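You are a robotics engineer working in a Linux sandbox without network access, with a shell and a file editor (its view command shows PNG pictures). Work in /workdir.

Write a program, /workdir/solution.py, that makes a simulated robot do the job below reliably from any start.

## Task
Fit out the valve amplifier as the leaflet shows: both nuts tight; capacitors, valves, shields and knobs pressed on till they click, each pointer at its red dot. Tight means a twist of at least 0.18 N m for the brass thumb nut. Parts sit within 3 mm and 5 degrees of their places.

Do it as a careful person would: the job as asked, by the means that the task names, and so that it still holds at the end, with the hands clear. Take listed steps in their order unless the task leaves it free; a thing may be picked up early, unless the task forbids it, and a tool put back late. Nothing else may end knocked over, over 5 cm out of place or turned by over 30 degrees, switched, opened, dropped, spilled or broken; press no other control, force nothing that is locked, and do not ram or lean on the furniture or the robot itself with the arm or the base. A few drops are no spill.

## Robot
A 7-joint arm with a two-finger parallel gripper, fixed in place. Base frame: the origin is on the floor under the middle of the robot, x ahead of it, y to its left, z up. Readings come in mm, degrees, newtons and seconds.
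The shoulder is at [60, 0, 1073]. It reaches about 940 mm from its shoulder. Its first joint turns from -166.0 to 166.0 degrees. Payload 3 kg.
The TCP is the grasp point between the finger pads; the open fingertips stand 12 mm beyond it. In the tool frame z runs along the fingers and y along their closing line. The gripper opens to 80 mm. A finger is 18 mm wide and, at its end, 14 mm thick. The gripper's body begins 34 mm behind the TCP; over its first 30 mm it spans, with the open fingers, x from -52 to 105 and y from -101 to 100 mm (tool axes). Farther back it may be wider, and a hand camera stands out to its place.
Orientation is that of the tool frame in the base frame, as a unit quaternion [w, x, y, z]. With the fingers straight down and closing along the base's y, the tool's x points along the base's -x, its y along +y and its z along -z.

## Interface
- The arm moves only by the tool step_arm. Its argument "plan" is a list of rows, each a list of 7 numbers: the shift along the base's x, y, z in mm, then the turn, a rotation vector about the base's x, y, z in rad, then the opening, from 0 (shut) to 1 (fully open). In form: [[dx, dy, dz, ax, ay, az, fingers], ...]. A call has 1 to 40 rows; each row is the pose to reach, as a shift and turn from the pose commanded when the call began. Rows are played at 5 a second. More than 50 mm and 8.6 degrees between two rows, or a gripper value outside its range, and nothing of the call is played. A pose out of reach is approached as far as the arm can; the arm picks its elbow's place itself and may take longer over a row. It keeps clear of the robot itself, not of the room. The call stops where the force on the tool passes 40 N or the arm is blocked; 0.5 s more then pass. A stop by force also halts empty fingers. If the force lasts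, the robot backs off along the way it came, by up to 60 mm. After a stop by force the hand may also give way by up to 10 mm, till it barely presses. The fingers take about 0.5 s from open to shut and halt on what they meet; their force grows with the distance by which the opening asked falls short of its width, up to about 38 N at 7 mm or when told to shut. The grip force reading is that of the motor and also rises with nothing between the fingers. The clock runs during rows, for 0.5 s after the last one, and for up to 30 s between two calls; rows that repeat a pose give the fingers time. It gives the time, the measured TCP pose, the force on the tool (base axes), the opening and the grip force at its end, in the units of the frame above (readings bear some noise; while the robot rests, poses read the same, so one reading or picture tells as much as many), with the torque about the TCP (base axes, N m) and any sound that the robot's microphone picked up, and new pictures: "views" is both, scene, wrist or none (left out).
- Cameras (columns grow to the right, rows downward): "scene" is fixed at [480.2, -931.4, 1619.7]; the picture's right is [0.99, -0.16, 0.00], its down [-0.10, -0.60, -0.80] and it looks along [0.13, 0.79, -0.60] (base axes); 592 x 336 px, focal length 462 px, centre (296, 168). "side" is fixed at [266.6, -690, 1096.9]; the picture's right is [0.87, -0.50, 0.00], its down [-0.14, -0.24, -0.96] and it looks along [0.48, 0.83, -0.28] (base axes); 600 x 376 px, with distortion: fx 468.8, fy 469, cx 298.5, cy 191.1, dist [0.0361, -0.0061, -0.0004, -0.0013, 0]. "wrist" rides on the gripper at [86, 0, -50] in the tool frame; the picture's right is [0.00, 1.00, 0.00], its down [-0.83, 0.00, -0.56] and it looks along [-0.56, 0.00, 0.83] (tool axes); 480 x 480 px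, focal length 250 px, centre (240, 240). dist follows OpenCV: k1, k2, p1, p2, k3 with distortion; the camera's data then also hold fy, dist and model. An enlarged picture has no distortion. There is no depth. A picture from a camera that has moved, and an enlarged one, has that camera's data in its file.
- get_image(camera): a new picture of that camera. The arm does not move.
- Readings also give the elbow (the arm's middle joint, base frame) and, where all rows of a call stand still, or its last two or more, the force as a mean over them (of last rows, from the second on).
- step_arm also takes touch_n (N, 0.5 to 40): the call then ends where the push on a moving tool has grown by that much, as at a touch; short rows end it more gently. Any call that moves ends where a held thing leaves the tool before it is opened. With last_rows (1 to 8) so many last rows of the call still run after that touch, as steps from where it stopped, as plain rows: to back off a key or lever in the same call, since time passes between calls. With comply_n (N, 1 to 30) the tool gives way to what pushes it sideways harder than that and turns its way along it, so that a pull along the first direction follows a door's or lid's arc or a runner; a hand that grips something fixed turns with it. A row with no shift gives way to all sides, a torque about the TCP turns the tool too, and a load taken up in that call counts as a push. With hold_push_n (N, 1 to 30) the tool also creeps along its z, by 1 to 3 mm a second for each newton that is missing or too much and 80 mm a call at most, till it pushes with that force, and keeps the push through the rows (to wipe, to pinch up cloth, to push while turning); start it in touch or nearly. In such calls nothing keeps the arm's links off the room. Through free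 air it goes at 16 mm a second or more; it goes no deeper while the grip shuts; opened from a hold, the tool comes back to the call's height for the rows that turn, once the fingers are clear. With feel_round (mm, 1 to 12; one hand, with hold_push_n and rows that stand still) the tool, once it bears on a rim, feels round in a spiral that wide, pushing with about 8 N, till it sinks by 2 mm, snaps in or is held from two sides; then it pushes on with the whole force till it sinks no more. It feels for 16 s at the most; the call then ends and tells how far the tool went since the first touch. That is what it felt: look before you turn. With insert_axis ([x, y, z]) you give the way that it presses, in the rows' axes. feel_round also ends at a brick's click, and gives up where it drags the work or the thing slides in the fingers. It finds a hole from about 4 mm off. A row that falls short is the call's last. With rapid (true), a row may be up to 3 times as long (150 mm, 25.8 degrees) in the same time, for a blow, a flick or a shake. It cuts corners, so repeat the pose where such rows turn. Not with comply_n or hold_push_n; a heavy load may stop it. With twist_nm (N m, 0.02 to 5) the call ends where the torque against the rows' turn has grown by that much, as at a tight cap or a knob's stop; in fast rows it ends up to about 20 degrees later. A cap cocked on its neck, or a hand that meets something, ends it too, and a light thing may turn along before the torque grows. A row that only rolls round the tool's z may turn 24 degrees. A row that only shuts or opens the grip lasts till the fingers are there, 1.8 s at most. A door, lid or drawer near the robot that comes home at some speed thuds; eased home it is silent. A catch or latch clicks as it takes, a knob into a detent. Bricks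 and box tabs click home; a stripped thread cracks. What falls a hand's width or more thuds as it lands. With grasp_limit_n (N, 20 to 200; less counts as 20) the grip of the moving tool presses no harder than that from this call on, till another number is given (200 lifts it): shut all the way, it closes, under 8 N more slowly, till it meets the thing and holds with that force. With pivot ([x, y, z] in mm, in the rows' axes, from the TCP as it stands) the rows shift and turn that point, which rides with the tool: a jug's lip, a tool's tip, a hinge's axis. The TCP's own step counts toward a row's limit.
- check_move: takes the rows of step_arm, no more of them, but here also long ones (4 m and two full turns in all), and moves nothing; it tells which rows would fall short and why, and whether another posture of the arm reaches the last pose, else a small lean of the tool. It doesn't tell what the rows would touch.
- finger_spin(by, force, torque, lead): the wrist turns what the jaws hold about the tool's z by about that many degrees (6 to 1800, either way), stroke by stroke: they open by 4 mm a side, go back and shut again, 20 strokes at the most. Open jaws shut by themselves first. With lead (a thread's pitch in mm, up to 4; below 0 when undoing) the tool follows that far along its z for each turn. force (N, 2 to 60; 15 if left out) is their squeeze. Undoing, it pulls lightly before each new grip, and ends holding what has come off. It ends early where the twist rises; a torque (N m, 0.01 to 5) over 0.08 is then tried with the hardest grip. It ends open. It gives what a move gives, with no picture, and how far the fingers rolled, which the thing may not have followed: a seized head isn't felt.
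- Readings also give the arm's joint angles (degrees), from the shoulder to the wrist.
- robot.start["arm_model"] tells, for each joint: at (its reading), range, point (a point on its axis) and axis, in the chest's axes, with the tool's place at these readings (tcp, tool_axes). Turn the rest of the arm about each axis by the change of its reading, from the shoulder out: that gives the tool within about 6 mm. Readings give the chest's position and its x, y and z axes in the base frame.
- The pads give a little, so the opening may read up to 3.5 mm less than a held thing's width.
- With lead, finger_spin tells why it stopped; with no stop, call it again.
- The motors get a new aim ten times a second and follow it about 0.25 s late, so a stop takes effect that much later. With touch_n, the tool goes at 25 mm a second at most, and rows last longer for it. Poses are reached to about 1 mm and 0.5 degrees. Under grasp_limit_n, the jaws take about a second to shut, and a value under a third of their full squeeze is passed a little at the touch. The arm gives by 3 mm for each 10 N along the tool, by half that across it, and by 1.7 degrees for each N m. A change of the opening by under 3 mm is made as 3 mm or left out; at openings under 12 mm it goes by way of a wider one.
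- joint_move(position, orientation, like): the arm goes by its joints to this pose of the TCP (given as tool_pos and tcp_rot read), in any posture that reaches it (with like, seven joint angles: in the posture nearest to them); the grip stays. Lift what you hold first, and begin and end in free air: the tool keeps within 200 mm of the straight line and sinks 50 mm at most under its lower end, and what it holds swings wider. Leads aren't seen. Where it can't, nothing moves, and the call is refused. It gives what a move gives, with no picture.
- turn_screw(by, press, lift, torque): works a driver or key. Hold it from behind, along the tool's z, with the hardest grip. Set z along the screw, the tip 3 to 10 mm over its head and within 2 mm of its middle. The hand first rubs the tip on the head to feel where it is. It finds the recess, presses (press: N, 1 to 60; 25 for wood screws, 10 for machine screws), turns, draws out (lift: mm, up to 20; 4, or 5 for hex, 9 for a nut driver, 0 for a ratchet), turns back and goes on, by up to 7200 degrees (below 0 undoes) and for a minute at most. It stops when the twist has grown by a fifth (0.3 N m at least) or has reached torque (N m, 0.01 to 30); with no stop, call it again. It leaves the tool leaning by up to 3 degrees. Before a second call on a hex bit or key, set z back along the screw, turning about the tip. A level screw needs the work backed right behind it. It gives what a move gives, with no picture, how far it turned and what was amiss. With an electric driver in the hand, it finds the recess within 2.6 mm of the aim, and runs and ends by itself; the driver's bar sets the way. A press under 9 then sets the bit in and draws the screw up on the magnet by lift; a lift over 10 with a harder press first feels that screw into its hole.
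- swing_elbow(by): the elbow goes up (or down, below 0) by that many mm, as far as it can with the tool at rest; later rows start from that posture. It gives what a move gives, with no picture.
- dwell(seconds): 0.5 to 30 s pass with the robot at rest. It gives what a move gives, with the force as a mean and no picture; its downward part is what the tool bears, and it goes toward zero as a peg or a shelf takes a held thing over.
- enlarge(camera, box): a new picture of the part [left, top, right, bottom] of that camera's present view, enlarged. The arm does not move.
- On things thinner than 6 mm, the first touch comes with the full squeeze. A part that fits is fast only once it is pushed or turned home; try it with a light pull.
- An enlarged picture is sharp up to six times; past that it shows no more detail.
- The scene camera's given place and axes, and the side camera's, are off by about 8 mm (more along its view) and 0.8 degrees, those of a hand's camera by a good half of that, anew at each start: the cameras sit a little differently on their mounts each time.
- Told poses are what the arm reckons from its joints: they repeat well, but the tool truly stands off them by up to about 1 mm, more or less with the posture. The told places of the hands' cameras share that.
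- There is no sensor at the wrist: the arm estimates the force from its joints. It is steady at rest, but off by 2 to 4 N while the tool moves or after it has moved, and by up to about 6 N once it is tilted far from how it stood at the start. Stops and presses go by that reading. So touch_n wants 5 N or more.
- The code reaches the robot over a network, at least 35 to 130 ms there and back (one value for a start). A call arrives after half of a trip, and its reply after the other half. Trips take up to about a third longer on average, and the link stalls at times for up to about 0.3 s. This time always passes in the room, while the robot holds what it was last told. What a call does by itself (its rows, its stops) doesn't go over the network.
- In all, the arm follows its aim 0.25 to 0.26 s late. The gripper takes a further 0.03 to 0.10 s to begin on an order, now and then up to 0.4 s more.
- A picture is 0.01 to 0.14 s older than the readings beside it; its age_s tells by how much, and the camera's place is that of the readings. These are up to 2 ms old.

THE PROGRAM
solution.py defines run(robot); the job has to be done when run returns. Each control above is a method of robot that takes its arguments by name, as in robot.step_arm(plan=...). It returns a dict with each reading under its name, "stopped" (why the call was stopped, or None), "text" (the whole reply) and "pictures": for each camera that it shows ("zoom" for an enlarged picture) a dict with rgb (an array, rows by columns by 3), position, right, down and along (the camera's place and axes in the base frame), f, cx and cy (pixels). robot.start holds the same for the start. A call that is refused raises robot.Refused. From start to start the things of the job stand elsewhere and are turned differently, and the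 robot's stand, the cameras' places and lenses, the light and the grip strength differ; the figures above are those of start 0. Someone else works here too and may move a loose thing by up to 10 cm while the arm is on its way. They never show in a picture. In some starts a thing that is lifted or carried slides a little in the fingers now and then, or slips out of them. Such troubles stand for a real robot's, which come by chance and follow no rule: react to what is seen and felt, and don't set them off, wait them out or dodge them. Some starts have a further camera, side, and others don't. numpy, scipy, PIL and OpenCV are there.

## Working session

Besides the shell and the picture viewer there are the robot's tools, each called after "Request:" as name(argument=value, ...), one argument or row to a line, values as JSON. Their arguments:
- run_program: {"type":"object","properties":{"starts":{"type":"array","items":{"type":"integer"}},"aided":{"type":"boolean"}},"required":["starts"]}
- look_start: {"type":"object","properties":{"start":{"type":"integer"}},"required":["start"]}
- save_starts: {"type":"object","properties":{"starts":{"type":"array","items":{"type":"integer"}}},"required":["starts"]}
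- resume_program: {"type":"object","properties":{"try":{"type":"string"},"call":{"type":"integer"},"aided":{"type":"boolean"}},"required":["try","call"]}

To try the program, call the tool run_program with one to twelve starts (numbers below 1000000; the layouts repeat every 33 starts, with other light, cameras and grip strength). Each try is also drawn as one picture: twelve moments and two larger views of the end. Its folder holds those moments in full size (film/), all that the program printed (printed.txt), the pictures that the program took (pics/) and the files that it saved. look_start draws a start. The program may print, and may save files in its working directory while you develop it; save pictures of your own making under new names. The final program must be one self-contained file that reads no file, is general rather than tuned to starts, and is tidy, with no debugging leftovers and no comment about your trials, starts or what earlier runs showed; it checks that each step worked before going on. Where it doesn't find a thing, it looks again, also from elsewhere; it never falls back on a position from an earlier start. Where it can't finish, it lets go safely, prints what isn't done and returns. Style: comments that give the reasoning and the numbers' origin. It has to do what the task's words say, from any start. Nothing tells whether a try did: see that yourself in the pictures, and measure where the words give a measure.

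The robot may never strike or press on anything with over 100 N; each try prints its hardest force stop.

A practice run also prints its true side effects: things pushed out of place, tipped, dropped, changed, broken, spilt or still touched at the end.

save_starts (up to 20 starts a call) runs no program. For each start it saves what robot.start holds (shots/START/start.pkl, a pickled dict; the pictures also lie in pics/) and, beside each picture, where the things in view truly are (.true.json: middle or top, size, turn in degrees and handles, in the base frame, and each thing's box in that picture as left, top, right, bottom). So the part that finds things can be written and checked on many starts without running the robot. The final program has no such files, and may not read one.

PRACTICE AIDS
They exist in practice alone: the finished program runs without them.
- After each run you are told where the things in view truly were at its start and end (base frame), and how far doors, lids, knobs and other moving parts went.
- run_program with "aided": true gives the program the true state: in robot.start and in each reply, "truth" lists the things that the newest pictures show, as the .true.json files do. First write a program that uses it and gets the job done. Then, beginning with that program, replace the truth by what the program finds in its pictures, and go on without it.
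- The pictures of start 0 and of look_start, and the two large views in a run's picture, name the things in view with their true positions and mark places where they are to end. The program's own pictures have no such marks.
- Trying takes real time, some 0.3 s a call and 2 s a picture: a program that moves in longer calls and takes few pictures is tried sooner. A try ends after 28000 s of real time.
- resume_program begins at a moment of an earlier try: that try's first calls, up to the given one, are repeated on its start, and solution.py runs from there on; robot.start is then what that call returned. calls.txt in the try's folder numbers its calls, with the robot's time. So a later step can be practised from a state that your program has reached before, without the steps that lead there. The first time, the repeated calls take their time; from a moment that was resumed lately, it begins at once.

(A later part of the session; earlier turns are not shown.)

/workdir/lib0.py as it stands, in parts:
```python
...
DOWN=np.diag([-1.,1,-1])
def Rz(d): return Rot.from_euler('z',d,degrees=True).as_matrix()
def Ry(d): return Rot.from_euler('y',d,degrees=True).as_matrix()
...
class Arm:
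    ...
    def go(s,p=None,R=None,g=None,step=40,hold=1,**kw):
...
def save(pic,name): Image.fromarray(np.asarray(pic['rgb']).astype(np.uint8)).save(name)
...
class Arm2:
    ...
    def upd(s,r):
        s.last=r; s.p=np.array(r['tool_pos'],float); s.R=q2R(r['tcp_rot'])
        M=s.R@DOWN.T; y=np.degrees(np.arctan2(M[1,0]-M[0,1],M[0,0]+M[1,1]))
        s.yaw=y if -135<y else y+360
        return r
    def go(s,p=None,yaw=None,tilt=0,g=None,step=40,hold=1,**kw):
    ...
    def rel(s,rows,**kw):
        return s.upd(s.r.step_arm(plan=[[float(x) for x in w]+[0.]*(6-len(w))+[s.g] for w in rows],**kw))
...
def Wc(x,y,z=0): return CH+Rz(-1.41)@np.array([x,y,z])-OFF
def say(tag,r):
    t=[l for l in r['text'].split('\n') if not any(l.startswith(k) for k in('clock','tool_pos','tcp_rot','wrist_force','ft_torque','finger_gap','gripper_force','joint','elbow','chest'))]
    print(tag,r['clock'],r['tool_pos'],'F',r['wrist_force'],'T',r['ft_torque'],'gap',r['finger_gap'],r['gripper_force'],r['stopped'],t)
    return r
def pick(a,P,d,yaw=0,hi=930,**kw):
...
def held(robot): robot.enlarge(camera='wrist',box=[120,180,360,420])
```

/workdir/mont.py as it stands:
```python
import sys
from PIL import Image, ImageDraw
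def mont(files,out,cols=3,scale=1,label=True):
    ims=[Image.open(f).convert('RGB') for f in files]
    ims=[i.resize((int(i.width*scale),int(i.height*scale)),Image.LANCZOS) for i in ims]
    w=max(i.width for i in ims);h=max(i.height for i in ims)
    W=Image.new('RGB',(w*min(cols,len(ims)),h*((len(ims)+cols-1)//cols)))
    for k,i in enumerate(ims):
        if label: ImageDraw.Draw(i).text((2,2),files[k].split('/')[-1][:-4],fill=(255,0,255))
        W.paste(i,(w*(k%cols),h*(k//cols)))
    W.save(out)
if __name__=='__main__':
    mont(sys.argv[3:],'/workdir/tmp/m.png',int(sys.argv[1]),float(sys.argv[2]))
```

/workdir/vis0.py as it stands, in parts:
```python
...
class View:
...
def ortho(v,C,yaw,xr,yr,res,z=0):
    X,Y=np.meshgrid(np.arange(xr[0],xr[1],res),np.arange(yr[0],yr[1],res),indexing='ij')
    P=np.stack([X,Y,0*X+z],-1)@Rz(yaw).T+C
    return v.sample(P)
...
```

```bash
cd /workdir; grep -v "^\[{" runs/008_start0/printed.txt | cut -c1-330; python3 mont.py 5 0.7 runs/008_start0/pics/*_zoom.png
```

```text
down 10.6 [799.0, -145.2, 771.8] F [-0.1, 0.3, 0.9] T [0.07, -0.09, 0.07] gap 73.9 0.1 None []
grip 12.4 [799.0, -145.5, 771.8] F [1.0, 0.1, 0.8] T [0.1, 0.06, 0.04] gap 58.0 38.1 None ['mean force: [0.33, -0.08, 0.99]']
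lift 13.9 [798.4, -145.7, 841.7] F [0.2, 1.2, -2.9] T [-0.13, 0.08, 0.13] gap 58.0 37.8 None []
above 19.0 [754.2, 7.0, 881.4] F [0.3, 0.7, -3.9] T [0.07, -0.08, 0.2] gap 58.0 37.6 None []
ins 22.8 [755.1, 6.9, 818.8] F [2.4, 0.4, 1.7] T [0.03, 0.14, 0.22] gap 58.0 38.4 None []
['chest axes', 'chest position', 'clock', 'elbow', 'finger_gap', 'ft_torque', 'gripper_force', 'joint angles', "joints allow a turn about the tool's z of", 'pictures', 'stopped', 'tcp_rot', 'text', 'tool_pos', 'truth', 'wrist_force']
open 24.9 [754.0, 6.9, 818.8] F [-0.1, 0.4, -0.5] T [0.0, -0.04, 0.18] gap 76.0 0.0 None ['mean force: [-0.13, 0.51, -0.92]']
down 32.9 [719.4, -145.0, 758.0] F [0.6, 1.1, 1.6] T [-0.07, 0.22, 0.13] gap 56.0 0.1 None []
grip 34.6 [719.1, -145.2, 757.8] F [-0.1, 1.3, 1.1] T [-0.08, 0.15, 0.14] gap 38.9 37.8 None ['mean force: [-0.01, 1.28, 1.19]']
lift 36.1 [718.7, -144.9, 828.4] F [0.6, 0.3, -0.2] T [0.02, 0.12, 0.11] gap 38.9 38.5 None []
above 41.5 [754.6, 6.6, 866.7] F [-0.3, 0.1, 0.5] T [0.01, -0.09, -0.05] gap 38.9 38.0 None []
ins 43.6 [754.7, 7.8, 840.9] F [-2.3, 1.3, 6.0] T [0.01, 0.1, 0.11] gap 38.9 38.2 None []
open 45.4 [754.7, 7.9, 840.8] F [-0.5, 0.9, 0.6] T [0.08, 0.02, 0.14] gap 56.0 0.0 None ['mean force: [-0.48, 0.98, 0.63]']
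down 53.3 [655.3, -159.8, 760.2] F [-0.3, 1.1, 0.6] T [-0.04, -0.11, 0.22] gap 44.1 0.0 None []
grip 54.5 [655.3, -159.8, 760.3] F [-0.6, 1.1, 0.8] T [-0.06, -0.14, 0.21] gap 26.1 37.9 None ['mean force: [-0.59, 1.12, 0.74]']
lift 55.9 [654.8, -160.0, 830.2] F [-1.2, 0.7, -0.6] T [0.16, -0.13, -0.01] gap 26.1 38.2 None []
above 61.8 [754.6, 6.6, 869.1] F [0.0, -0.3, 0.4] T [0.19, 0.02, 0.24] gap 26.1 37.8 None []
ins 63.7 [754.3, 6.6, 857.2] F [-0.6, -0.7, 1.9] T [0.17, -0.03, 0.13] gap 26.1 37.8 stopped in row 6: the force on the tool changed by as much as was asked; the commanded pose now lies on the row's line, as far along as the tool got ["stopped in row 6: the force on the tool changed by as much as was asked; the commanded pose no
spin 113.0 [753.9, 6.7, 854.4] F [-1.3, -0.1, 0.7] T [0.3, -0.18, -0.02] gap 41.5 0.0 None ['mean force: [-1.29, -0.12, 0.67]', 'fingers rolled: 720.0', 'strokes: 6']
spin 163.2 [754.0, 6.7, 850.9] F [-0.8, -0.4, -0.2] T [0.24, -0.12, 0.13] gap 41.5 0.0 None ['mean force: [-0.94, -0.31, -0.23]', 'fingers rolled: 720.0', 'strokes: 6']
spin 213.8 [753.7, 6.7, 849.2] F [0.3, 0.4, 0.6] T [0.13, 0.09, 0.12] gap 41.5 0.1 None ['mean force: [0.15, 0.49, 0.76]', 'fingers rolled: 720.0', 'strokes: 6']
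```

View /workdir/tmp/m.png

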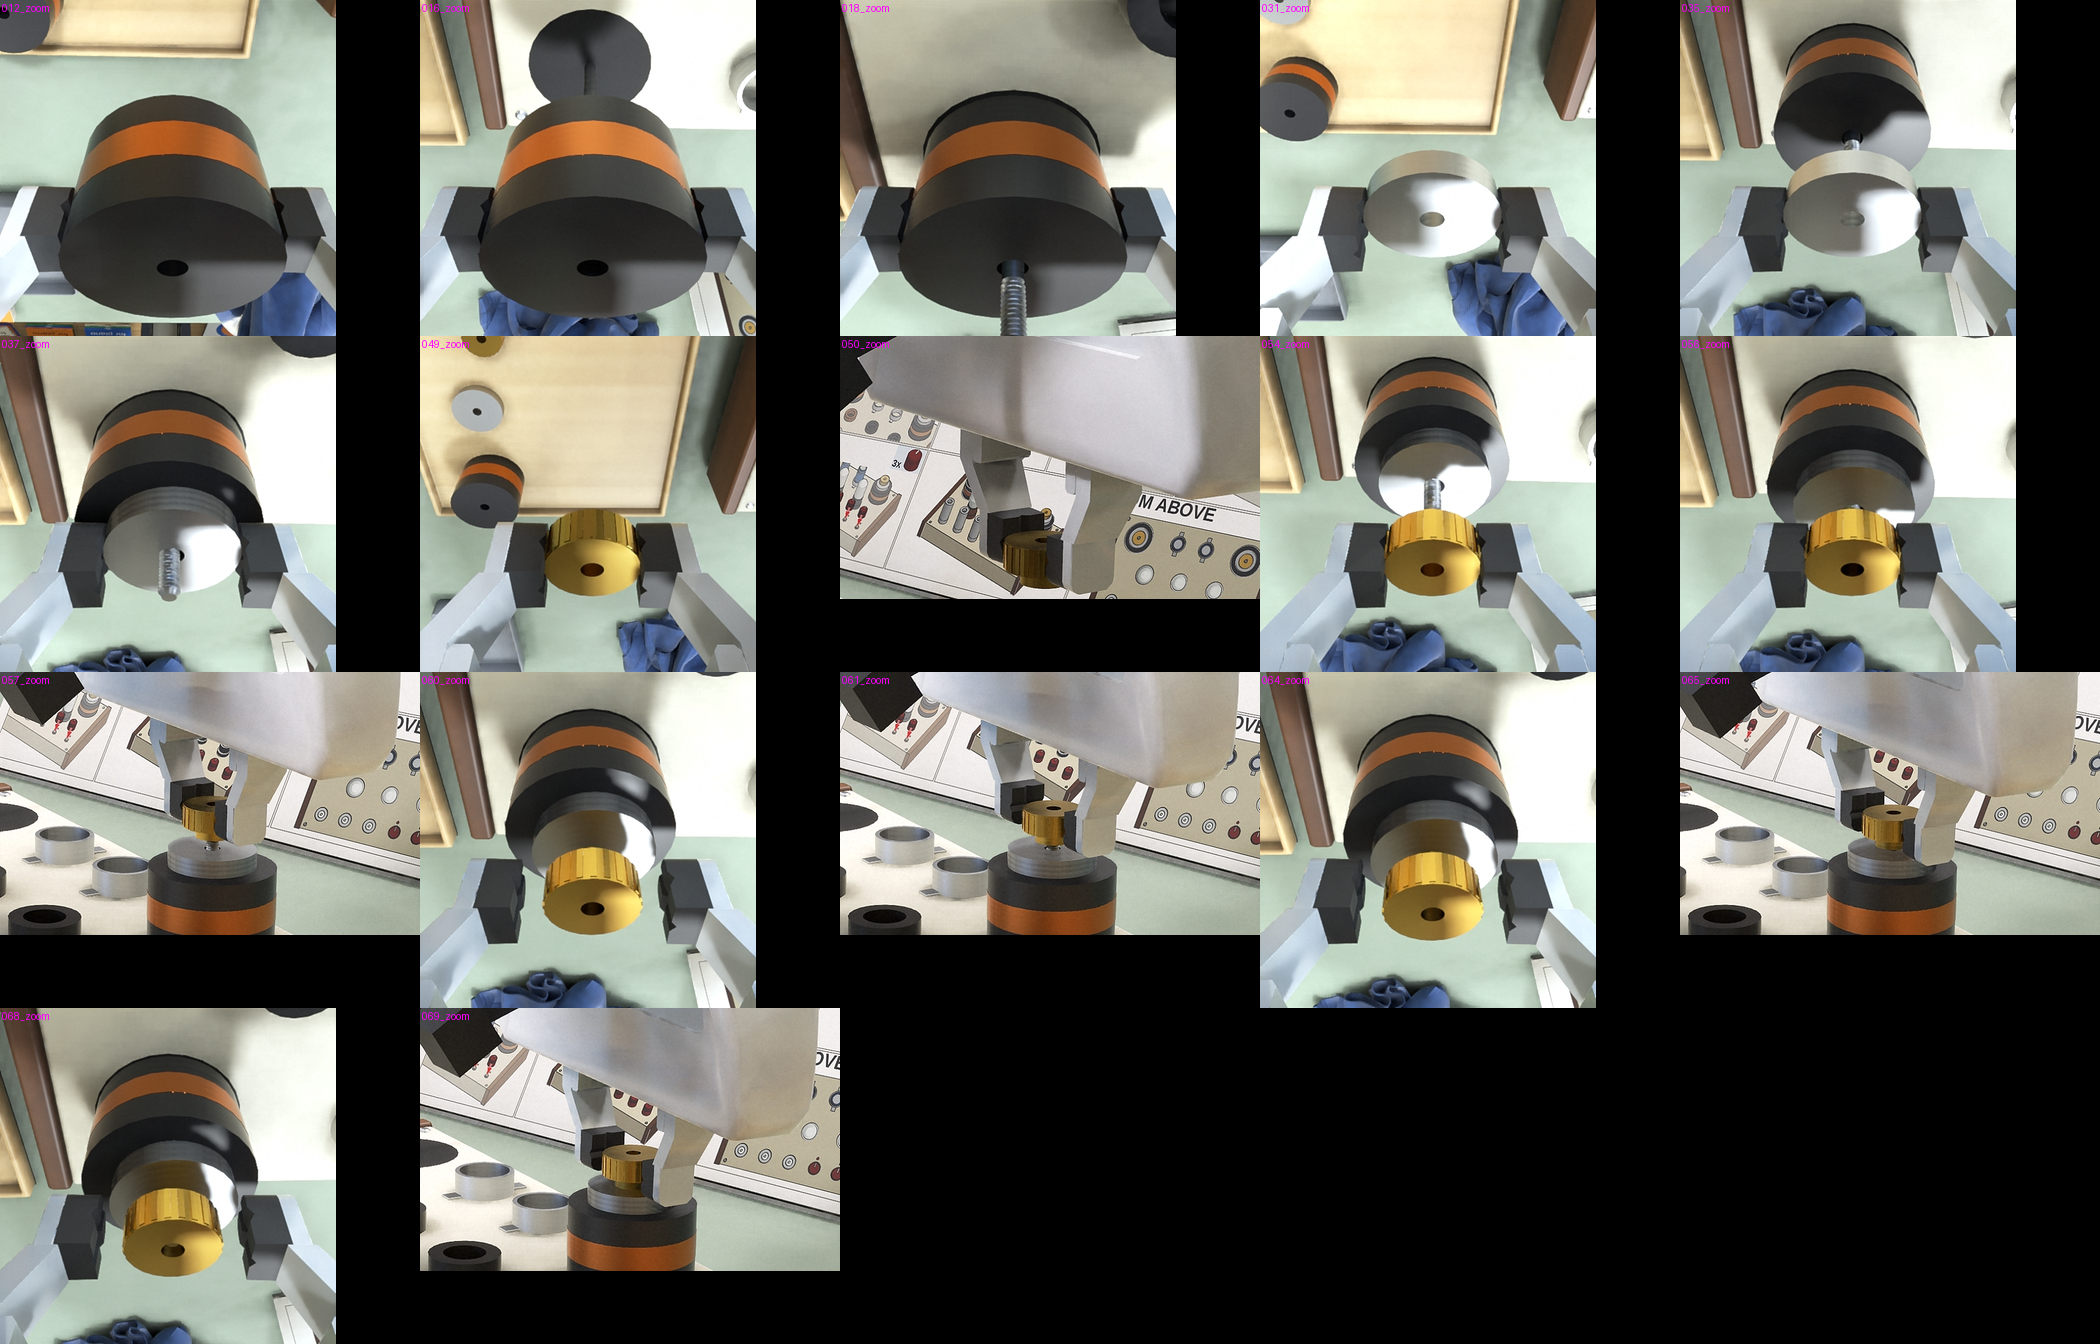

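```bash
cd /workdir; cat > solution.py <<'E'
exec(open('/workdir/lib0.py').read())
def press(a,robot,T,free,F=25):
    # T: TCP when seated
    a.go([T[0],T[1],950],0); say('above',a.go(T+[0,0,free+12],0,step=15)); say('above',a.go(T+[0,0,free+3],0,step=4)); held(robot)
    say('ins',a.go(T+[0,0,-4],0,step=2,touch_n=6))
    for k in range(7):
        r=say('  push %.1f'%(a.p[2]-T[2]),a.rel([[0,0,-1.5]]*3))
        if r['wrist_force'][2]>F: break
    held(robot)
    say('  back',a.rel([[0,0,a.last['wrist_force'][2]*0.28]]*2))
    a.g=(a.last['finger_gap']+14)/80; say('open',a.rel([[0,0,0]]*2)); held(robot)
    a.go(a.p+[0,0,30],step=10)
def run(robot):
    a=Arm2(robot)
    for k in range(3):
        r=say('spin',a.upd(robot.finger_spin(by=720,force=20,torque=0.3,lead=1.0)))
        held(robot)
        if r['fingers rolled']<700: break
    pick(a,[802.25,359.1,795-4],25,yaw=180,hi=950); held(robot)
    press(a,robot,Wc(62,-30,46),12)
    pick(a,[734,358.8,745+66],29,hi=950); held(robot)
    press(a,robot,Wc(-4,-75,10+66-7),8)
    pick(a,[734,502.5,745+60],36,hi=950); held(robot)
    press(a,robot,Wc(-4,75,10+60-7),8)
    pick(a,[666,358.5,745+40],21,yaw=-90,hi=950); held(robot)
    press(a,robot,Wc(-66,19,8+40-7),8)
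    pick(a,[598,358.5,745+57],26,hi=950); held(robot)
    press(a,robot,Wc(-66,19,57),58)
    a.go(a.p+[0,0,100])
E
```

```text
(no output)
```

Request:
resume_program(
  try="008_start0",
  call=57,
)

```text
start 0: the program ran to its end; ended at 425 s after 133 calls; force stops 0; side effects: none; picture: runs/009_start0/film.png
truly, at the start (base frame, mm): amplifier chassis middle [698.0, 122.0, 794.0], turned -92.0 degrees; ring transformer middle [799.0, -148.0, 763.0], turned -91.0 degrees; clamp disc middle [719.0, -147.0, 749.0], turned -91.0 degrees; ring transformer middle [798.0, -252.0, 763.0], turned -91.0 degrees; clamp disc middle [718.0, -251.0, 749.0], turned -91.0 degrees; small valve middle [666.0, 502.0, 773.0], turned -90.0 degrees; valve shield middle [598.0, 502.0, 776.0], turned -90.0 degrees; small valve middle [666.0, 430.0, 773.0], turned -90.0 degrees; valve shield middle [598.0, 430.0, 776.0], turned -90.0 degrees; small valve middle [666.0, 358.0, 773.0], turned -90.0 degrees; valve shield middle [598.0, 358.0, 776.0], turned -90.0 degrees; rectifier valve middle [734.0, 502.0, 791.0], turned -90.0 degrees; power valve middle [734.0, 430.0, 786.0], turned -90.0 degrees; power valve middle [734.0, 358.0, 786.0], turned -90.0 degrees; can capacitor middle [802.0, 502.0, 770.0], turned -90.0 degrees; can capacitor middle [802.0, 358.0, 770.0], turned -90.0 degrees
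truly, at the end (base frame, mm): amplifier chassis middle [697.0, 122.0, 794.0], turned -92.0 degrees; ring transformer middle [754.0, 5.0, 810.0], turned -91.0 degrees; clamp disc middle [754.0, 6.0, 832.0], turned -91.0 degrees; ring transformer middle [798.0, -252.0, 763.0], turned -91.0 degrees; clamp disc middle [718.0, -251.0, 749.0], turned -91.0 degrees; small valve middle [666.0, 502.0, 773.0], turned -90.0 degrees; valve shield middle [598.0, 502.0, 776.0], turned -90.0 degrees; small valve middle [666.0, 430.0, 773.0], turned -90.0 degrees; valve shield middle [598.0, 430.0, 776.0], turned -90.0 degrees; small valve middle [632.0, 143.0, 822.0], turned 0.0 degrees; valve shield middle [632.0, 143.0, 823.0], turned -90.0 degrees; rectifier valve middle [734.0, 502.0, 791.0], turned -90.0 degrees; power valve middle [734.0, 430.0, 786.0], turned -90.0 degrees; power valve middle [691.0, 48.0, 839.0], turned -90.0 degrees; can capacitor middle [802.0, 502.0, 770.0], turned -90.0 degrees; can capacitor middle [802.0, 358.0, 770.0], turned -90.0 degrees
force: [0.44, -1.16, 8.79]', 'heard: snap']
  push 0.4 382.6 [631.8, 144.1, 833.4] F [0.0, -1.2, 10.9] T [0.03, 0.19, 0.22] gap 19.7 38.2 None ['mean force: [0.04, -1.32, 10.98]']
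  back 383.8 [631.8, 144.1, 833.4] F [2.5, -0.7, 4.6] T [0.04, 0.12, 0.21] gap 19.7 37.9 None []
open 385.2 [631.8, 144.1, 833.3] F [1.1, -0.1, 0.1] T [0.09, 0.11, 0.22] gap 33.6 0.1 None ['mean force: [1.24, -0.1, 0.1]']
down 394.4 [597.2, 358.4, 802.1] F [0.4, -0.5, 1.2] T [0.16, 0.08, 0.2] gap 41.8 0.0 None []
grip 395.6 [597.3, 358.4, 802.2] F [0.2, -0.6, 1.2] T [0.17, 0.03, 0.18] gap 25.5 37.9 None ['mean force: [0.29, -0.55, 1.22]']
lift 397.1 [596.6, 357.8, 872.2] F [0.6, 0.9, 0.0] T [0.05, 0.09, 0.25] gap 25.5 38.0 None []
above 402.0 [631.4, 144.4, 919.0] F [1.0, 1.1, 0.3] T [-0.05, 0.04, 0.26] gap 25.5 37.8 None []
above 403.4 [632.0, 144.9, 910.3] F [0.7, 0.5, 1.2] T [0.05, 0.06, 0.25] gap 25.5 37.3 None []
ins 410.6 [631.8, 144.0, 850.7] F [-0.5, 0.4, 0.6] T [-0.06, -0.06, 0.32] gap 25.5 38.1 stopped in row 32: the force on the tool changed by as much as was asked; the commanded pose now lies on the row's line, as far along as the tool got ["stopped in row 32: the force on the tool changed by as much as was asked; the commanded pose now lies on the row's line, as far along as the tool got"]
  push 1.7 411.8 [631.8, 144.0, 850.6] F [-0.6, 0.4, 2.7] T [-0.09, -0.06, 0.3] gap 25.5 38.0 None ['mean force: [-0.67, 0.38, 2.61]']
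  push 1.6 413.0 [632.0, 144.0, 850.5] F [-1.8, -0.2, 7.0] T [-0.18, 0.04, 0.24] gap 25.5 38.2 None ['mean force: [-1.92, -0.11, 7.03]']
  push 1.5 414.2 [631.8, 144.0, 850.5] F [-1.2, -0.5, 8.6] T [-0.2, 0.01, 0.2] gap 25.5 38.2 None ['mean force: [-1.21, -0.53, 8.59]']
  push 1.5 415.6 [632.7, 144.0, 850.3] F [-2.8, -0.4, 12.8] T [-0.24, 0.05, 0.25] gap 25.2 37.8 None ['mean force: [-2.81, -0.4, 12.78]']
  push 1.2 416.8 [632.8, 144.2, 850.3] F [-2.7, -0.7, 14.7] T [-0.27, 0.04, 0.22] gap 25.2 38.0 None ['mean force: [-2.61, -0.77, 14.71]']
  push 1.2 418.0 [633.1, 144.0, 850.1] F [-2.5, 0.0, 16.4] T [-0.2, 0.07, 0.25] gap 25.2 37.6 None ['mean force: [-2.52, 0.01, 16.38]']
  push 1.1 419.2 [631.8, 144.3, 849.0] F [-5.9, -1.9, 19.1] T [-0.2, 0.01, 0.28] gap 25.2 38.5 None ['mean force: [-6.07, -1.88, 19.17]', 'heard: snap']
  back 420.3 [631.9, 144.3, 849.0] F [-4.1, -0.8, 9.7] T [-0.2, -0.07, 0.28] gap 25.2 38.8 None []
open 422.0 [631.8, 144.3, 849.0] F [-1.1, 0.3, 0.4] T [-0.13, -0.1, 0.28] gap 39.4 0.1 None ['mean force: [-1.09, 0.29, 0.48]']
```

```bash
cd /workdir; grep -v "^\[{" runs/009_start0/printed.txt | sed -e "s/'mean force: [^']*',\? \?//" -e 's/stopped in row \([0-9]*\): the force on the tool changed.*/TOUCH/' | cut -c1-330; python3 mont.py 6 0.65 runs/009_start0/pics/*_zoom.png
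```

```text
spin 250.2 [753.8, 7.0, 848.7] F [-0.5, -0.3, 0.3] T [0.02, 0.04, 0.1] gap 41.2 0.1 the twist at the wrist rose to the torque asked for ['fingers rolled: 241.0', 'strokes: 5', 'stopped: the twist at the wrist rose to the torque asked for']
down 260.0 [793.2, 337.7, 881.8] F [-0.2, 0.4, 1.1] T [0.08, -0.06, 0.24] gap 41.2 0.0 None ['out of reach, approached as far as the arm can: row 5 (row 5: the arm is stretched; short by 6.0 mm and 0.0 degrees)']
grip 261.2 [793.2, 337.7, 881.8] F [-0.2, 0.5, 1.2] T [0.07, -0.06, 0.24] gap 0.0 21.2 None []
lift 262.6 [792.1, 336.9, 921.8] F [0.6, 0.9, 0.8] T [-0.01, 0.01, 0.0] gap 0.0 21.2 None ['out of reach, approached as far as the arm can: row 4 (row 4: the arm is stretched; short by 30.0 mm and 0.0 degrees)']
above 270.8 [758.5, 92.2, 862.3] F [1.4, 0.2, 0.5] T [0.13, 0.11, 0.17] gap 0.0 20.8 None []
above 272.2 [758.3, 92.6, 853.2] F [0.9, 1.0, 1.5] T [0.06, 0.03, 0.13] gap 0.0 21.1 None []
ins 275.2 [758.3, 91.7, 834.2] F [0.5, 0.4, 1.0] T [0.06, -0.03, 0.05] gap 0.0 21.2 None []
  push -3.8 276.5 [758.6, 91.6, 832.6] F [-0.1, 0.6, 0.8] T [0.04, -0.09, 0.0] gap 0.0 21.7 None []
  push -5.4 277.7 [758.4, 92.1, 830.7] F [0.0, 0.4, 1.0] T [0.06, -0.1, 0.06] gap 0.0 20.6 None []
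  push -7.3 278.9 [758.5, 91.7, 829.7] F [0.2, 0.3, 1.1] T [0.05, -0.04, 0.01] gap 0.0 21.0 None []
  push -8.3 280.1 [758.2, 91.9, 827.1] F [0.5, 0.7, 1.0] T [-0.01, -0.02, 0.09] gap 0.0 21.6 None []
  push -10.9 281.3 [758.2, 91.8, 826.3] F [0.6, 0.8, 1.3] T [-0.11, -0.02, 0.12] gap 0.0 21.1 None []
  push -11.8 282.6 [758.3, 91.9, 825.3] F [0.7, 0.8, 0.7] T [-0.07, -0.04, 0.15] gap 0.0 21.2 None []
  push -12.8 283.8 [758.3, 91.9, 823.3] F [0.7, 1.0, 0.5] T [-0.12, 0.05, 0.19] gap 0.0 21.2 None []
  back 284.9 [758.3, 92.0, 823.3] F [0.6, 1.0, 0.5] T [-0.12, 0.05, 0.18] gap 0.0 21.4 None []
open 286.1 [758.2, 91.9, 823.2] F [0.8, 0.9, 0.4] T [-0.12, 0.06, 0.17] gap 13.9 0.0 None []
down 295.9 [733.4, 358.6, 811.1] F [0.1, 1.2, -0.2] T [-0.09, -0.06, 0.14] gap 44.9 0.1 None []
grip 297.1 [733.4, 359.1, 811.2] F [-1.6, 0.3, 0.1] T [0.02, -0.09, 0.16] gap 28.1 38.6 None []
lift 298.5 [732.8, 359.3, 880.7] F [0.9, 1.1, -0.5] T [0.07, 0.02, 0.04] gap 28.1 38.2 None []
above 304.1 [691.0, 49.3, 880.6] F [0.7, 0.2, -0.1] T [0.11, 0.2, 0.09] gap 28.1 37.7 None []
above 305.5 [691.3, 49.1, 872.5] F [0.3, 0.0, 0.0] T [0.07, 0.18, 0.16] gap 28.1 38.1 None []
ins 307.4 [691.1, 49.4, 866.8] F [-2.2, 0.5, 2.6] T [0.11, -0.03, 0.08] gap 28.1 38.1 TOUCH
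  push 5.8 308.6 [691.1, 49.1, 866.5] F [-2.2, 1.3, 4.4] T [0.22, -0.01, 0.09] gap 28.1 38.2 None []
  push 5.5 309.9 [690.9, 49.1, 865.9] F [-2.5, 1.5, 6.1] T [0.29, 0.02, 0.14] gap 28.1 38.4 None []
  push 4.9 311.1 [691.0, 49.1, 865.7] F [-3.5, 1.5, 9.1] T [0.26, 0.1, 0.14] gap 28.1 37.9 None []
  push 4.7 312.3 [691.3, 49.3, 865.2] F [-3.6, 1.9, 11.2] T [0.22, 0.16, 0.15] gap 28.1 37.9 None []
  push 4.2 313.5 [691.3, 49.3, 864.5] F [-3.8, 2.3, 12.8] T [0.17, 0.15, 0.16] gap 28.1 37.9 None []
  push 3.5 314.8 [691.4, 49.3, 864.0] F [-4.3, 2.2, 15.9] T [0.17, 0.28, 0.17] gap 28.1 38.0 None []
  push 3.0 316.0 [691.5, 49.0, 863.3] F [-5.0, 2.1, 18.2] T [0.17, 0.33, 0.2] gap 28.1 38.1 None []
  back 317.1 [691.4, 49.0, 863.3] F [-1.4, 2.0, 6.7] T [0.17, 0.11, 0.17] gap 28.1 37.8 None []
open 318.7 [691.3, 49.0, 863.3] F [-1.1, 0.3, 1.8] T [0.04, 0.05, 0.2] gap 42.0 0.1 None []
down 327.9 [724.6, 456.5, 918.4] F [-0.8, 0.7, 0.0] T [0.03, -0.06, 0.28] gap 51.9 0.0 None ['out of reach, approached as far as the arm can: row 4 (row 4: the arm is stretched; short by 6.0 mm and 0.0 degrees)']
grip 329.5 [724.5, 456.5, 918.5] F [-0.8, 0.7, 0.0] T [0.02, -0.07, 0.26] gap 0.0 26.7 None []
lift 330.7 [721.7, 455.7, 949.2] F [0.6, 0.3, 1.5] T [0.02, 0.16, 0.1] gap 0.0 26.7 None ['out of reach, approached as far as the arm can: row 3 (row 3: the arm is stretched; short by 9.0 mm and 0.0 degrees)']
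above 335.9 [694.9, 199.2, 874.8] F [1.1, -0.4, 1.6] T [0.12, 0.15, 0.05] gap 0.0 27.3 None []
above 337.4 [695.0, 198.5, 865.7] F [-0.5, 0.8, 1.0] T [0.05, -0.01, 0.06] gap 0.0 26.9 None []
ins 339.9 [694.5, 198.6, 851.8] F [0.4, 0.1, 0.7] T [0.2, -0.01, 0.12] gap 0.0 26.9 None []
  push -3.2 341.1 [694.8, 198.6, 849.7] F [1.1, 0.2, 0.6] T [0.12, 0.07, 0.15] gap 0.0 27.6 None []
  push -5.3 342.3 [694.8, 198.5, 848.4] F [1.5, 0.3, 1.6] T [0.07, 0.09, 0.14] gap 0.0 27.2 None []
  push -6.6 343.5 [694.7, 198.6, 846.7] F [1.7, 0.8, 1.1] T [0.02, 0.14, 0.19] gap 0.0 26.9 None []
  push -8.3 344.8 [694.6, 198.6, 845.7] F [1.6, 1.6, 1.0] T [-0.08, 0.08, 0.25] gap 0.0 26.6 None []
  push -9.3 346.0 [694.7, 198.6, 843.5] F [1.4, 1.1, 1.0] T [0.0, 0.07, 0.22] gap 0.0 27.5 None []
  push -11.5 347.2 [694.7, 198.7, 842.6] F [1.6, 1.3, 0.6] T [-0.02, 0.1, 0.17] gap 0.0 26.7 None []
  push -12.4 348.4 [694.9, 198.6, 841.4] F [2.2, 0.9, 0.6] T [0.01, 0.12, 0.17] gap 0.0 27.1 None []
  back 349.6 [695.0, 198.6, 841.5] F [2.2, 0.9, 0.7] T [-0.01, 0.14, 0.19] gap 0.0 26.9 None []
open 350.8 [694.9, 198.6, 841.5] F [2.4, 0.7, 0.4] T [0.01, 0.2, 0.13] gap 13.9 0.2 None []
down 361.2 [664.6, 358.3, 784.9] F [-0.9, 0.0, 0.2] T [-0.09, -0.09, 0.27] gap 37.1 0.1 None []
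grip 362.5 [664.6, 358.3, 785.3] F [-0.1, 0.5, 1.4] T [-0.13, 0.08, 0.19] gap 19.7 37.9 None []
lift 363.9 [664.7, 358.3, 854.5] F [0.8, 1.1, -1.1] T [0.01, 0.22, 0.11] gap 19.7 37.9 None []
above 370.8 [631.8, 143.6, 853.2] F [0.4, 0.5, -0.4] T [0.11, 0.07, 0.1] gap 19.7 38.4 None []
above 372.2 [631.2, 145.3, 843.9] F [-0.2, 1.1, 0.4] T [-0.05, -0.06, 0.18] gap 19.7 38.0 None []
ins 374.1 [631.5, 144.0, 840.0] F [-0.9, -0.5, 1.1] T [0.17, -0.05, 0.18] gap 19.7 38.0 TOUCH
  push 7.0 375.3 [631.7, 144.0, 839.6] F [-1.3, -2.8, 2.7] T [0.19, 0.02, 0.18] gap 19.7 37.7 None []
  push 6.6 376.5 [631.5, 143.9, 839.3] F [-0.7, -1.8, 4.3] T [0.24, -0.08, 0.15] gap 19.7 37.8 None []
  push 6.2 377.8 [631.4, 144.0, 838.6] F [-2.9, -1.9, 6.8] T [0.25, 0.02, 0.13] gap 19.7 37.9 None []
  push 5.6 379.0 [631.2, 144.0, 837.5] F [-0.8, -1.4, 7.7] T [0.15, 0.05, 0.12] gap 19.7 38.0 None []
  push 4.5 380.2 [631.6, 143.9, 836.9] F [-3.0, -1.7, 11.0] T [0.1, 0.2, 0.16] gap 19.7 38.2 None []
  push 3.9 381.4 [631.8, 144.1, 833.4] F [1.2, -1.0, 8.0] T [0.04, 0.16, 0.21] gap 19.7 38.0 None ['heard: snap']
  push 0.4 382.6 [631.8, 144.1, 833.4] F [0.0, -1.2, 10.9] T [0.03, 0.19, 0.22] gap 19.7 38.2 None []
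  back 383.8 [631.8, 144.1, 833.4] F [2.5, -0.7, 4.6] T [0.04, 0.12, 0.21] gap 19.7 37.9 None []
open 385.2 [631.8, 144.1, 833.3] F [1.1, -0.1, 0.1] T [0.09, 0.11, 0.22] gap 33.6 0.1 None []
down 394.4 [597.2, 358.4, 802.1] F [0.4, -0.5, 1.2] T [0.16, 0.08, 0.2] gap 41.8 0.0 None []
grip 395.6 [597.3, 358.4, 802.2] F [0.2, -0.6, 1.2] T [0.17, 0.03, 0.18] gap 25.5 37.9 None []
lift 397.1 [596.6, 357.8, 872.2] F [0.6, 0.9, 0.0] T [0.05, 0.09, 0.25] gap 25.5 38.0 None []
above 402.0 [631.4, 144.4, 919.0] F [1.0, 1.1, 0.3] T [-0.05, 0.04, 0.26] gap 25.5 37.8 None []
above 403.4 [632.0, 144.9, 910.3] F [0.7, 0.5, 1.2] T [0.05, 0.06, 0.25] gap 25.5 37.3 None []
ins 410.6 [631.8, 144.0, 850.7] F [-0.5, 0.4, 0.6] T [-0.06, -0.06, 0.32] gap 25.5 38.1 TOUCH
  push 1.7 411.8 [631.8, 144.0, 850.6] F [-0.6, 0.4, 2.7] T [-0.09, -0.06, 0.3] gap 25.5 38.0 None []
  push 1.6 413.0 [632.0, 144.0, 850.5] F [-1.8, -0.2, 7.0] T [-0.18, 0.04, 0.24] gap 25.5 38.2 None []
  push 1.5 414.2 [631.8, 144.0, 850.5] F [-1.2, -0.5, 8.6] T [-0.2, 0.01, 0.2] gap 25.5 38.2 None []
  push 1.5 415.6 [632.7, 144.0, 850.3] F [-2.8, -0.4, 12.8] T [-0.24, 0.05, 0.25] gap 25.2 37.8 None []
  push 1.2 416.8 [632.8, 144.2, 850.3] F [-2.7, -0.7, 14.7] T [-0.27, 0.04, 0.22] gap 25.2 38.0 None []
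  push 1.2 418.0 [633.1, 144.0, 850.1] F [-2.5, 0.0, 16.4] T [-0.2, 0.07, 0.25] gap 25.2 37.6 None []
  push 1.1 419.2 [631.8, 144.3, 849.0] F [-5.9, -1.9, 19.1] T [-0.2, 0.01, 0.28] gap 25.2 38.5 None ['heard: snap']
  back 420.3 [631.9, 144.3, 849.0] F [-4.1, -0.8, 9.7] T [-0.2, -0.07, 0.28] gap 25.2 38.8 None []
open 422.0 [631.8, 144.3, 849.0] F [-1.1, 0.3, 0.4] T [-0.13, -0.1, 0.28] gap 39.4 0.1 None []
```

View /workdir/tmp/m.png

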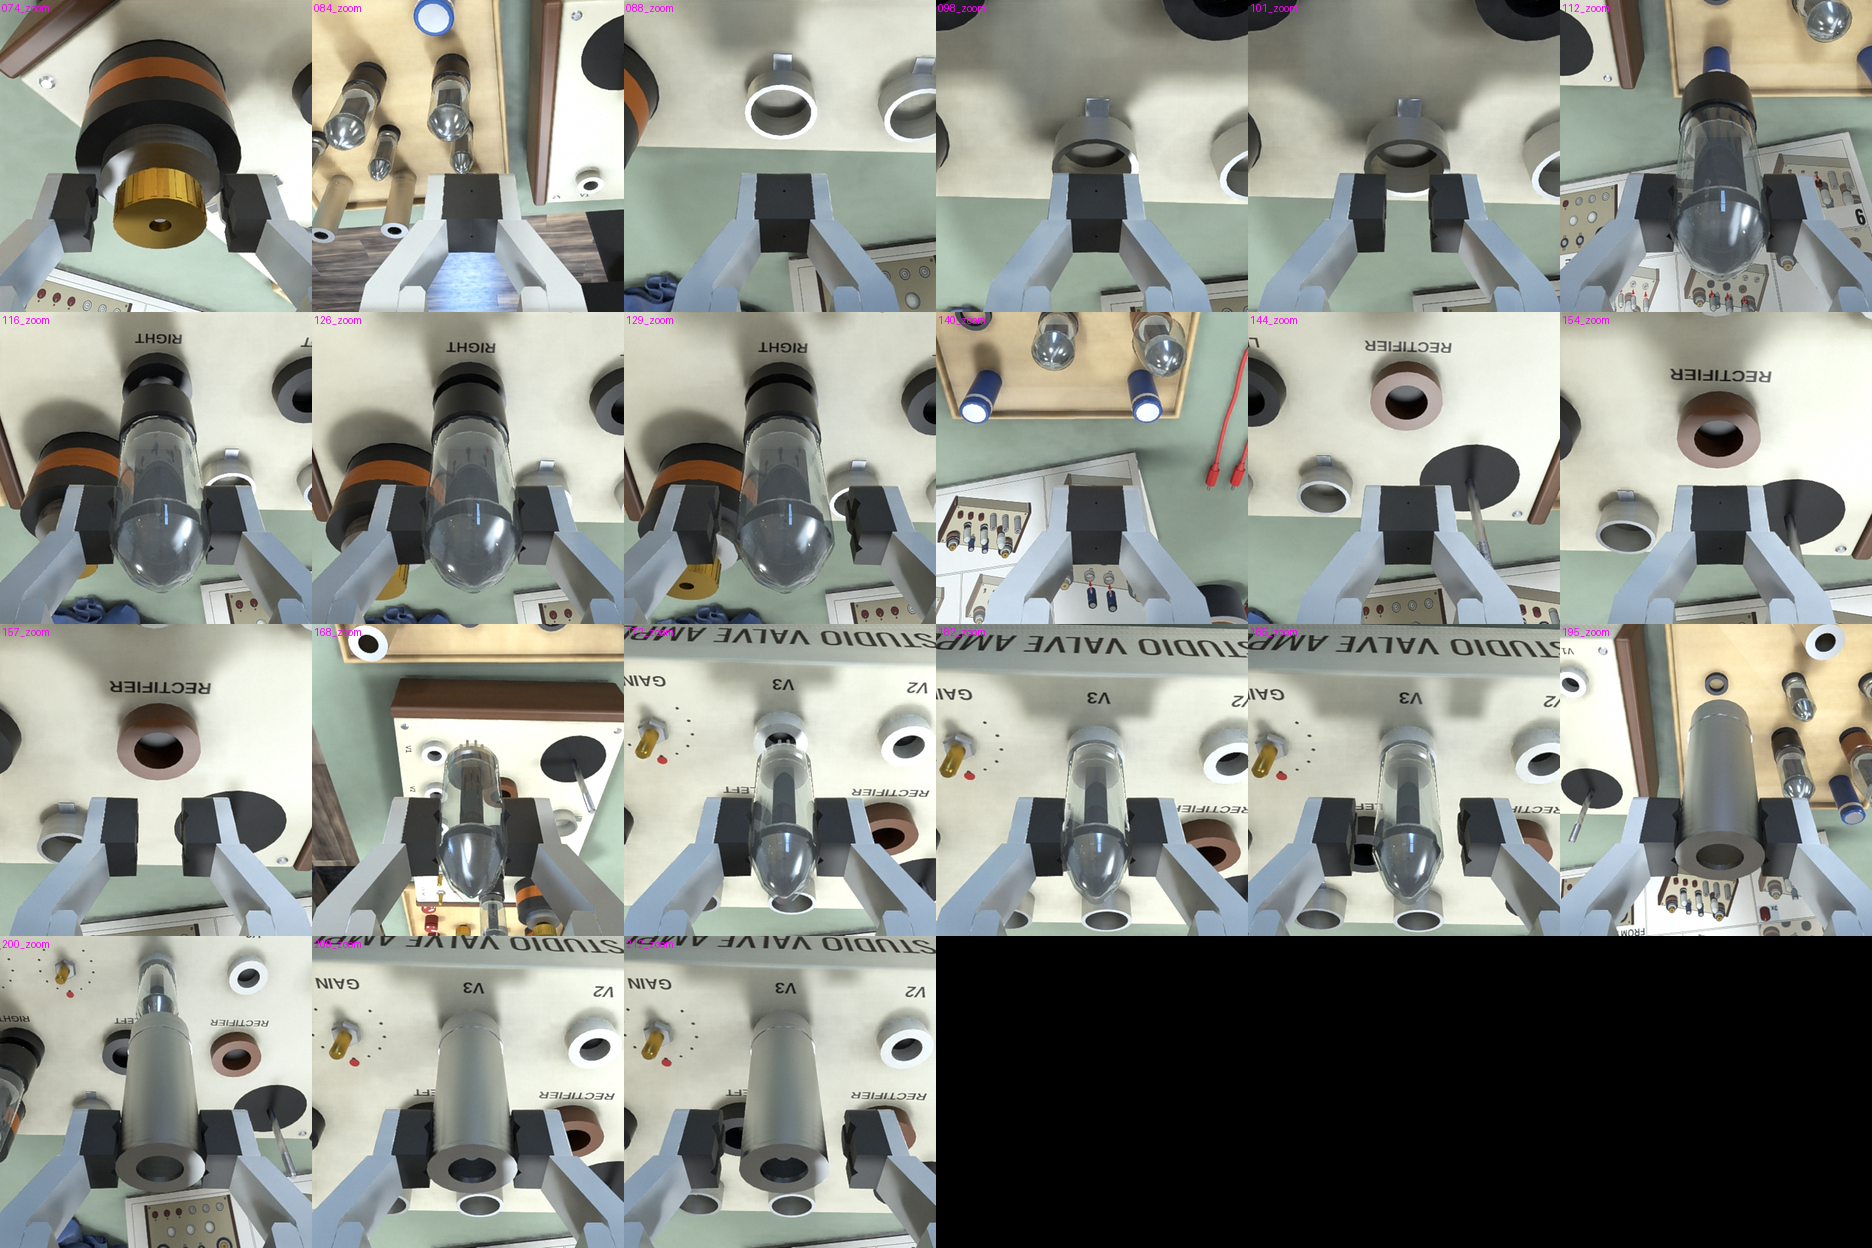

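```bash
cd /workdir; cat > solution.py <<'E'
exec(open('/workdir/lib0.py').read())
def run(robot):
    a=Arm2(robot)
    a.go([600,380,950],0)
    for P in ([802,502,790],[802,502,830],[752,552,790],[757,502,790],[734,502,810],[802,358,790]):
        az=np.degrees(np.arctan2(P[1],P[0]-60))
        for t in range(0,55,5):
            R=Rz(az)@Ry(-t)@DOWN
            r=robot.check_move(plan=[[*map(float,np.array(P)-a.p),*map(float,Rot.from_matrix(R@a.R.T).as_rotvec()),1.]])
            if t==0: print(r.keys())
            print(P,t,r['text'].replace('\n',' | ')[:200])
            if 'short' not in r['text']: break
    a.go([540,430,900],0,g=0,views='wrist')
    a.go([535,430,800],0); a.go([535,430,757],0,step=5,touch_n=8,views='wrist')
    for k in range(8):
        say('push',a.go(a.p+[4,0,0],step=2,touch_n=15))
        if a.last['stopped']: break
    a.go(a.p+[-10,0,0]); a.go(a.p+[-10,0,120],views='both')
E
cat > tmp/a.py <<'E'
exec(open('/workdir/vis0.py').read())
L=pickle.load(open('runs/007_start0/cal.pkl','rb'))
cal=np.r_[-1.14,0.8,-7.8,np.radians([-0.274,0.09,-0.279])]
F=[View(e['pic'],cal) for e in L if e['tag']=='r' and e['kind']=='full']
Image.fromarray(np.hstack([ortho(v,np.array([0,0,752]),0,(450,1000),(250,650),1.) for v in F])).save('tmp/m.png')
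E
python3 tmp/a.py
```

```text
(no output)
```

Request:
run_program(
  starts=[0],
)

```text
start 0: the program ran to its end; ended at 24 s after 50 calls; force stops 0; side effects: none; picture: runs/010_start0/film.png
truly, at the start (base frame, mm): amplifier chassis middle [698.0, 122.0, 794.0], turned -92.0 degrees; ring transformer middle [799.0, -148.0, 763.0], turned -91.0 degrees; clamp disc middle [719.0, -147.0, 749.0], turned -91.0 degrees; ring transformer middle [798.0, -252.0, 763.0], turned -91.0 degrees; clamp disc middle [718.0, -251.0, 749.0], turned -91.0 degrees; small valve middle [666.0, 502.0, 773.0], turned -90.0 degrees; valve shield middle [598.0, 502.0, 776.0], turned -90.0 degrees; small valve middle [666.0, 430.0, 773.0], turned -90.0 degrees; valve shield middle [598.0, 430.0, 776.0], turned -90.0 degrees; small valve middle [666.0, 358.0, 773.0], turned -90.0 degrees; valve shield middle [598.0, 358.0, 776.0], turned -90.0 degrees; rectifier valve middle [734.0, 502.0, 791.0], turned -90.0 degrees; power valve middle [734.0, 430.0, 786.0], turned -90.0 degrees; power valve middle [734.0, 358.0, 786.0], turned -90.0 degrees; can capacitor middle [802.0, 502.0, 770.0], turned -90.0 degrees; can capacitor middle [802.0, 358.0, 770.0], turned -90.0 degrees
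truly, at the end (base frame, mm): amplifier chassis middle [698.0, 122.0, 794.0], turned -92.0 degrees; ring transformer middle [799.0, -148.0, 763.0], turned -91.0 degrees; clamp disc middle [719.0, -147.0, 749.0], turned -91.0 degrees; ring transformer middle [798.0, -252.0, 763.0], turned -91.0 degrees; clamp disc middle [718.0, -251.0, 749.0], turned -91.0 degrees; small valve middle [686.0, 502.0, 773.0], turned -90.0 degrees; valve shield middle [618.0, 502.0, 776.0], turned -90.0 degrees; small valve middle [687.0, 430.0, 773.0], turned -90.0 degrees; valve shield middle [620.0, 430.0, 776.0], turned -90.0 degrees; small valve middle [686.0, 358.0, 773.0], turned -90.0 degrees; valve shield middle [618.0, 358.0, 776.0], turned -90.0 degrees; rectifier valve middle [754.0, 502.0, 791.0], turned -90.0 degrees; power valve middle [754.0, 430.0, 786.0], turned -90.0 degrees; power valve middle [754.0, 358.0, 786.0], turned -90.0 degrees; can capacitor middle [822.0, 502.0, 770.0], turned -90.0 degrees; can capacitor middle [822.0, 358.0, 770.0], turned -90.0 degrees
 502, 790] 5 would fall short: row 1 (row 1: the arm is stretched; short by 50.0 mm and 7.0 degrees; no clear posture reaches the last pose from here)
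[757, 502, 790] 10 would fall short: row 1 (row 1: the arm is stretched; short by 31.0 mm and 4.0 degrees; no clear posture reaches the last pose from here)
[757, 502, 790] 15 would fall short: row 1 (row 1: the arm is stretched; short by 13.0 mm and 2.0 degrees; no clear posture reaches the last pose from here)
[757, 502, 790] 20 every row is in reach
dict_keys(['stopped', 'text', 'would fall short', 'pictures'])
[734, 502, 810] 0 would fall short: row 1 (row 1: the arm is stretched; short by 43.0 mm and 7.0 degrees; no clear posture reaches the last pose from here)
[734, 502, 810] 5 would fall short: row 1 (row 1: the arm is stretched; short by 24.0 mm and 4.0 degrees; no clear posture reaches the last pose from here; it does with the tool turned by [18.0, -24.0, 0.0] degrees abo
[734, 502, 810] 10 would fall short: row 1 (row 1: the arm is stretched; short by 3.0 mm and 0.0 degrees; no clear posture reaches the last pose from here; it does with the tool turned by [18.0, -24.0, 0.0] degrees abou
[734, 502, 810] 15 every row is in reach
dict_keys(['stopped', 'text', 'would fall short', 'pictures'])
[802, 358, 790] 0 would fall short: row 1 (row 1: the arm is stretched; short by 29.0 mm and 3.0 degrees; no clear posture reaches the last pose from here; it does with the tool turned by [13.0, -27.0, 0.0] degrees abo
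[802, 358, 790] 5 would fall short: row 1 (row 1: the arm is stretched; short by 6.0 mm and 1.0 degrees; no clear posture reaches the last pose from here; it does with the tool turned by [13.0, -27.0, 0.0] degrees abou
[802, 358, 790] 10 every row is in reach
push 13.3 [539.3, 430.5, 763.1] F [-2.1, 1.4, 3.3] T [-0.15, -0.36, 0.14] gap 0.0 18.8 None []
push 14.5 [543.5, 431.0, 763.8] F [-2.2, 1.3, 4.1] T [-0.23, -0.32, 0.14] gap 0.0 18.6 None []
push 15.7 [545.2, 431.8, 763.9] F [-9.4, 0.4, 7.0] T [-0.11, -0.4, 0.11] gap 0.0 19.5 None []
push 16.9 [549.2, 431.6, 764.3] F [-8.8, 0.1, 7.1] T [0.11, -0.39, 0.09] gap 0.0 18.8 None []
push 18.1 [553.2, 431.4, 764.2] F [-8.3, 0.6, 6.8] T [0.12, -0.49, 0.17] gap 0.0 18.8 None []
push 19.4 [557.1, 431.7, 763.8] F [-7.6, 1.4, 5.7] T [0.0, -0.4, 0.22] gap 0.0 18.7 None []
push 20.6 [561.1, 432.4, 763.8] F [-7.0, 1.4, 7.1] T [-0.16, -0.38, 0.17] gap 0.0 18.5 None []
push 21.8 [565.7, 430.7, 762.5] F [-5.4, -0.5, 3.8] T [0.11, 0.04, 0.19] gap 0.0 18.6 None []
```

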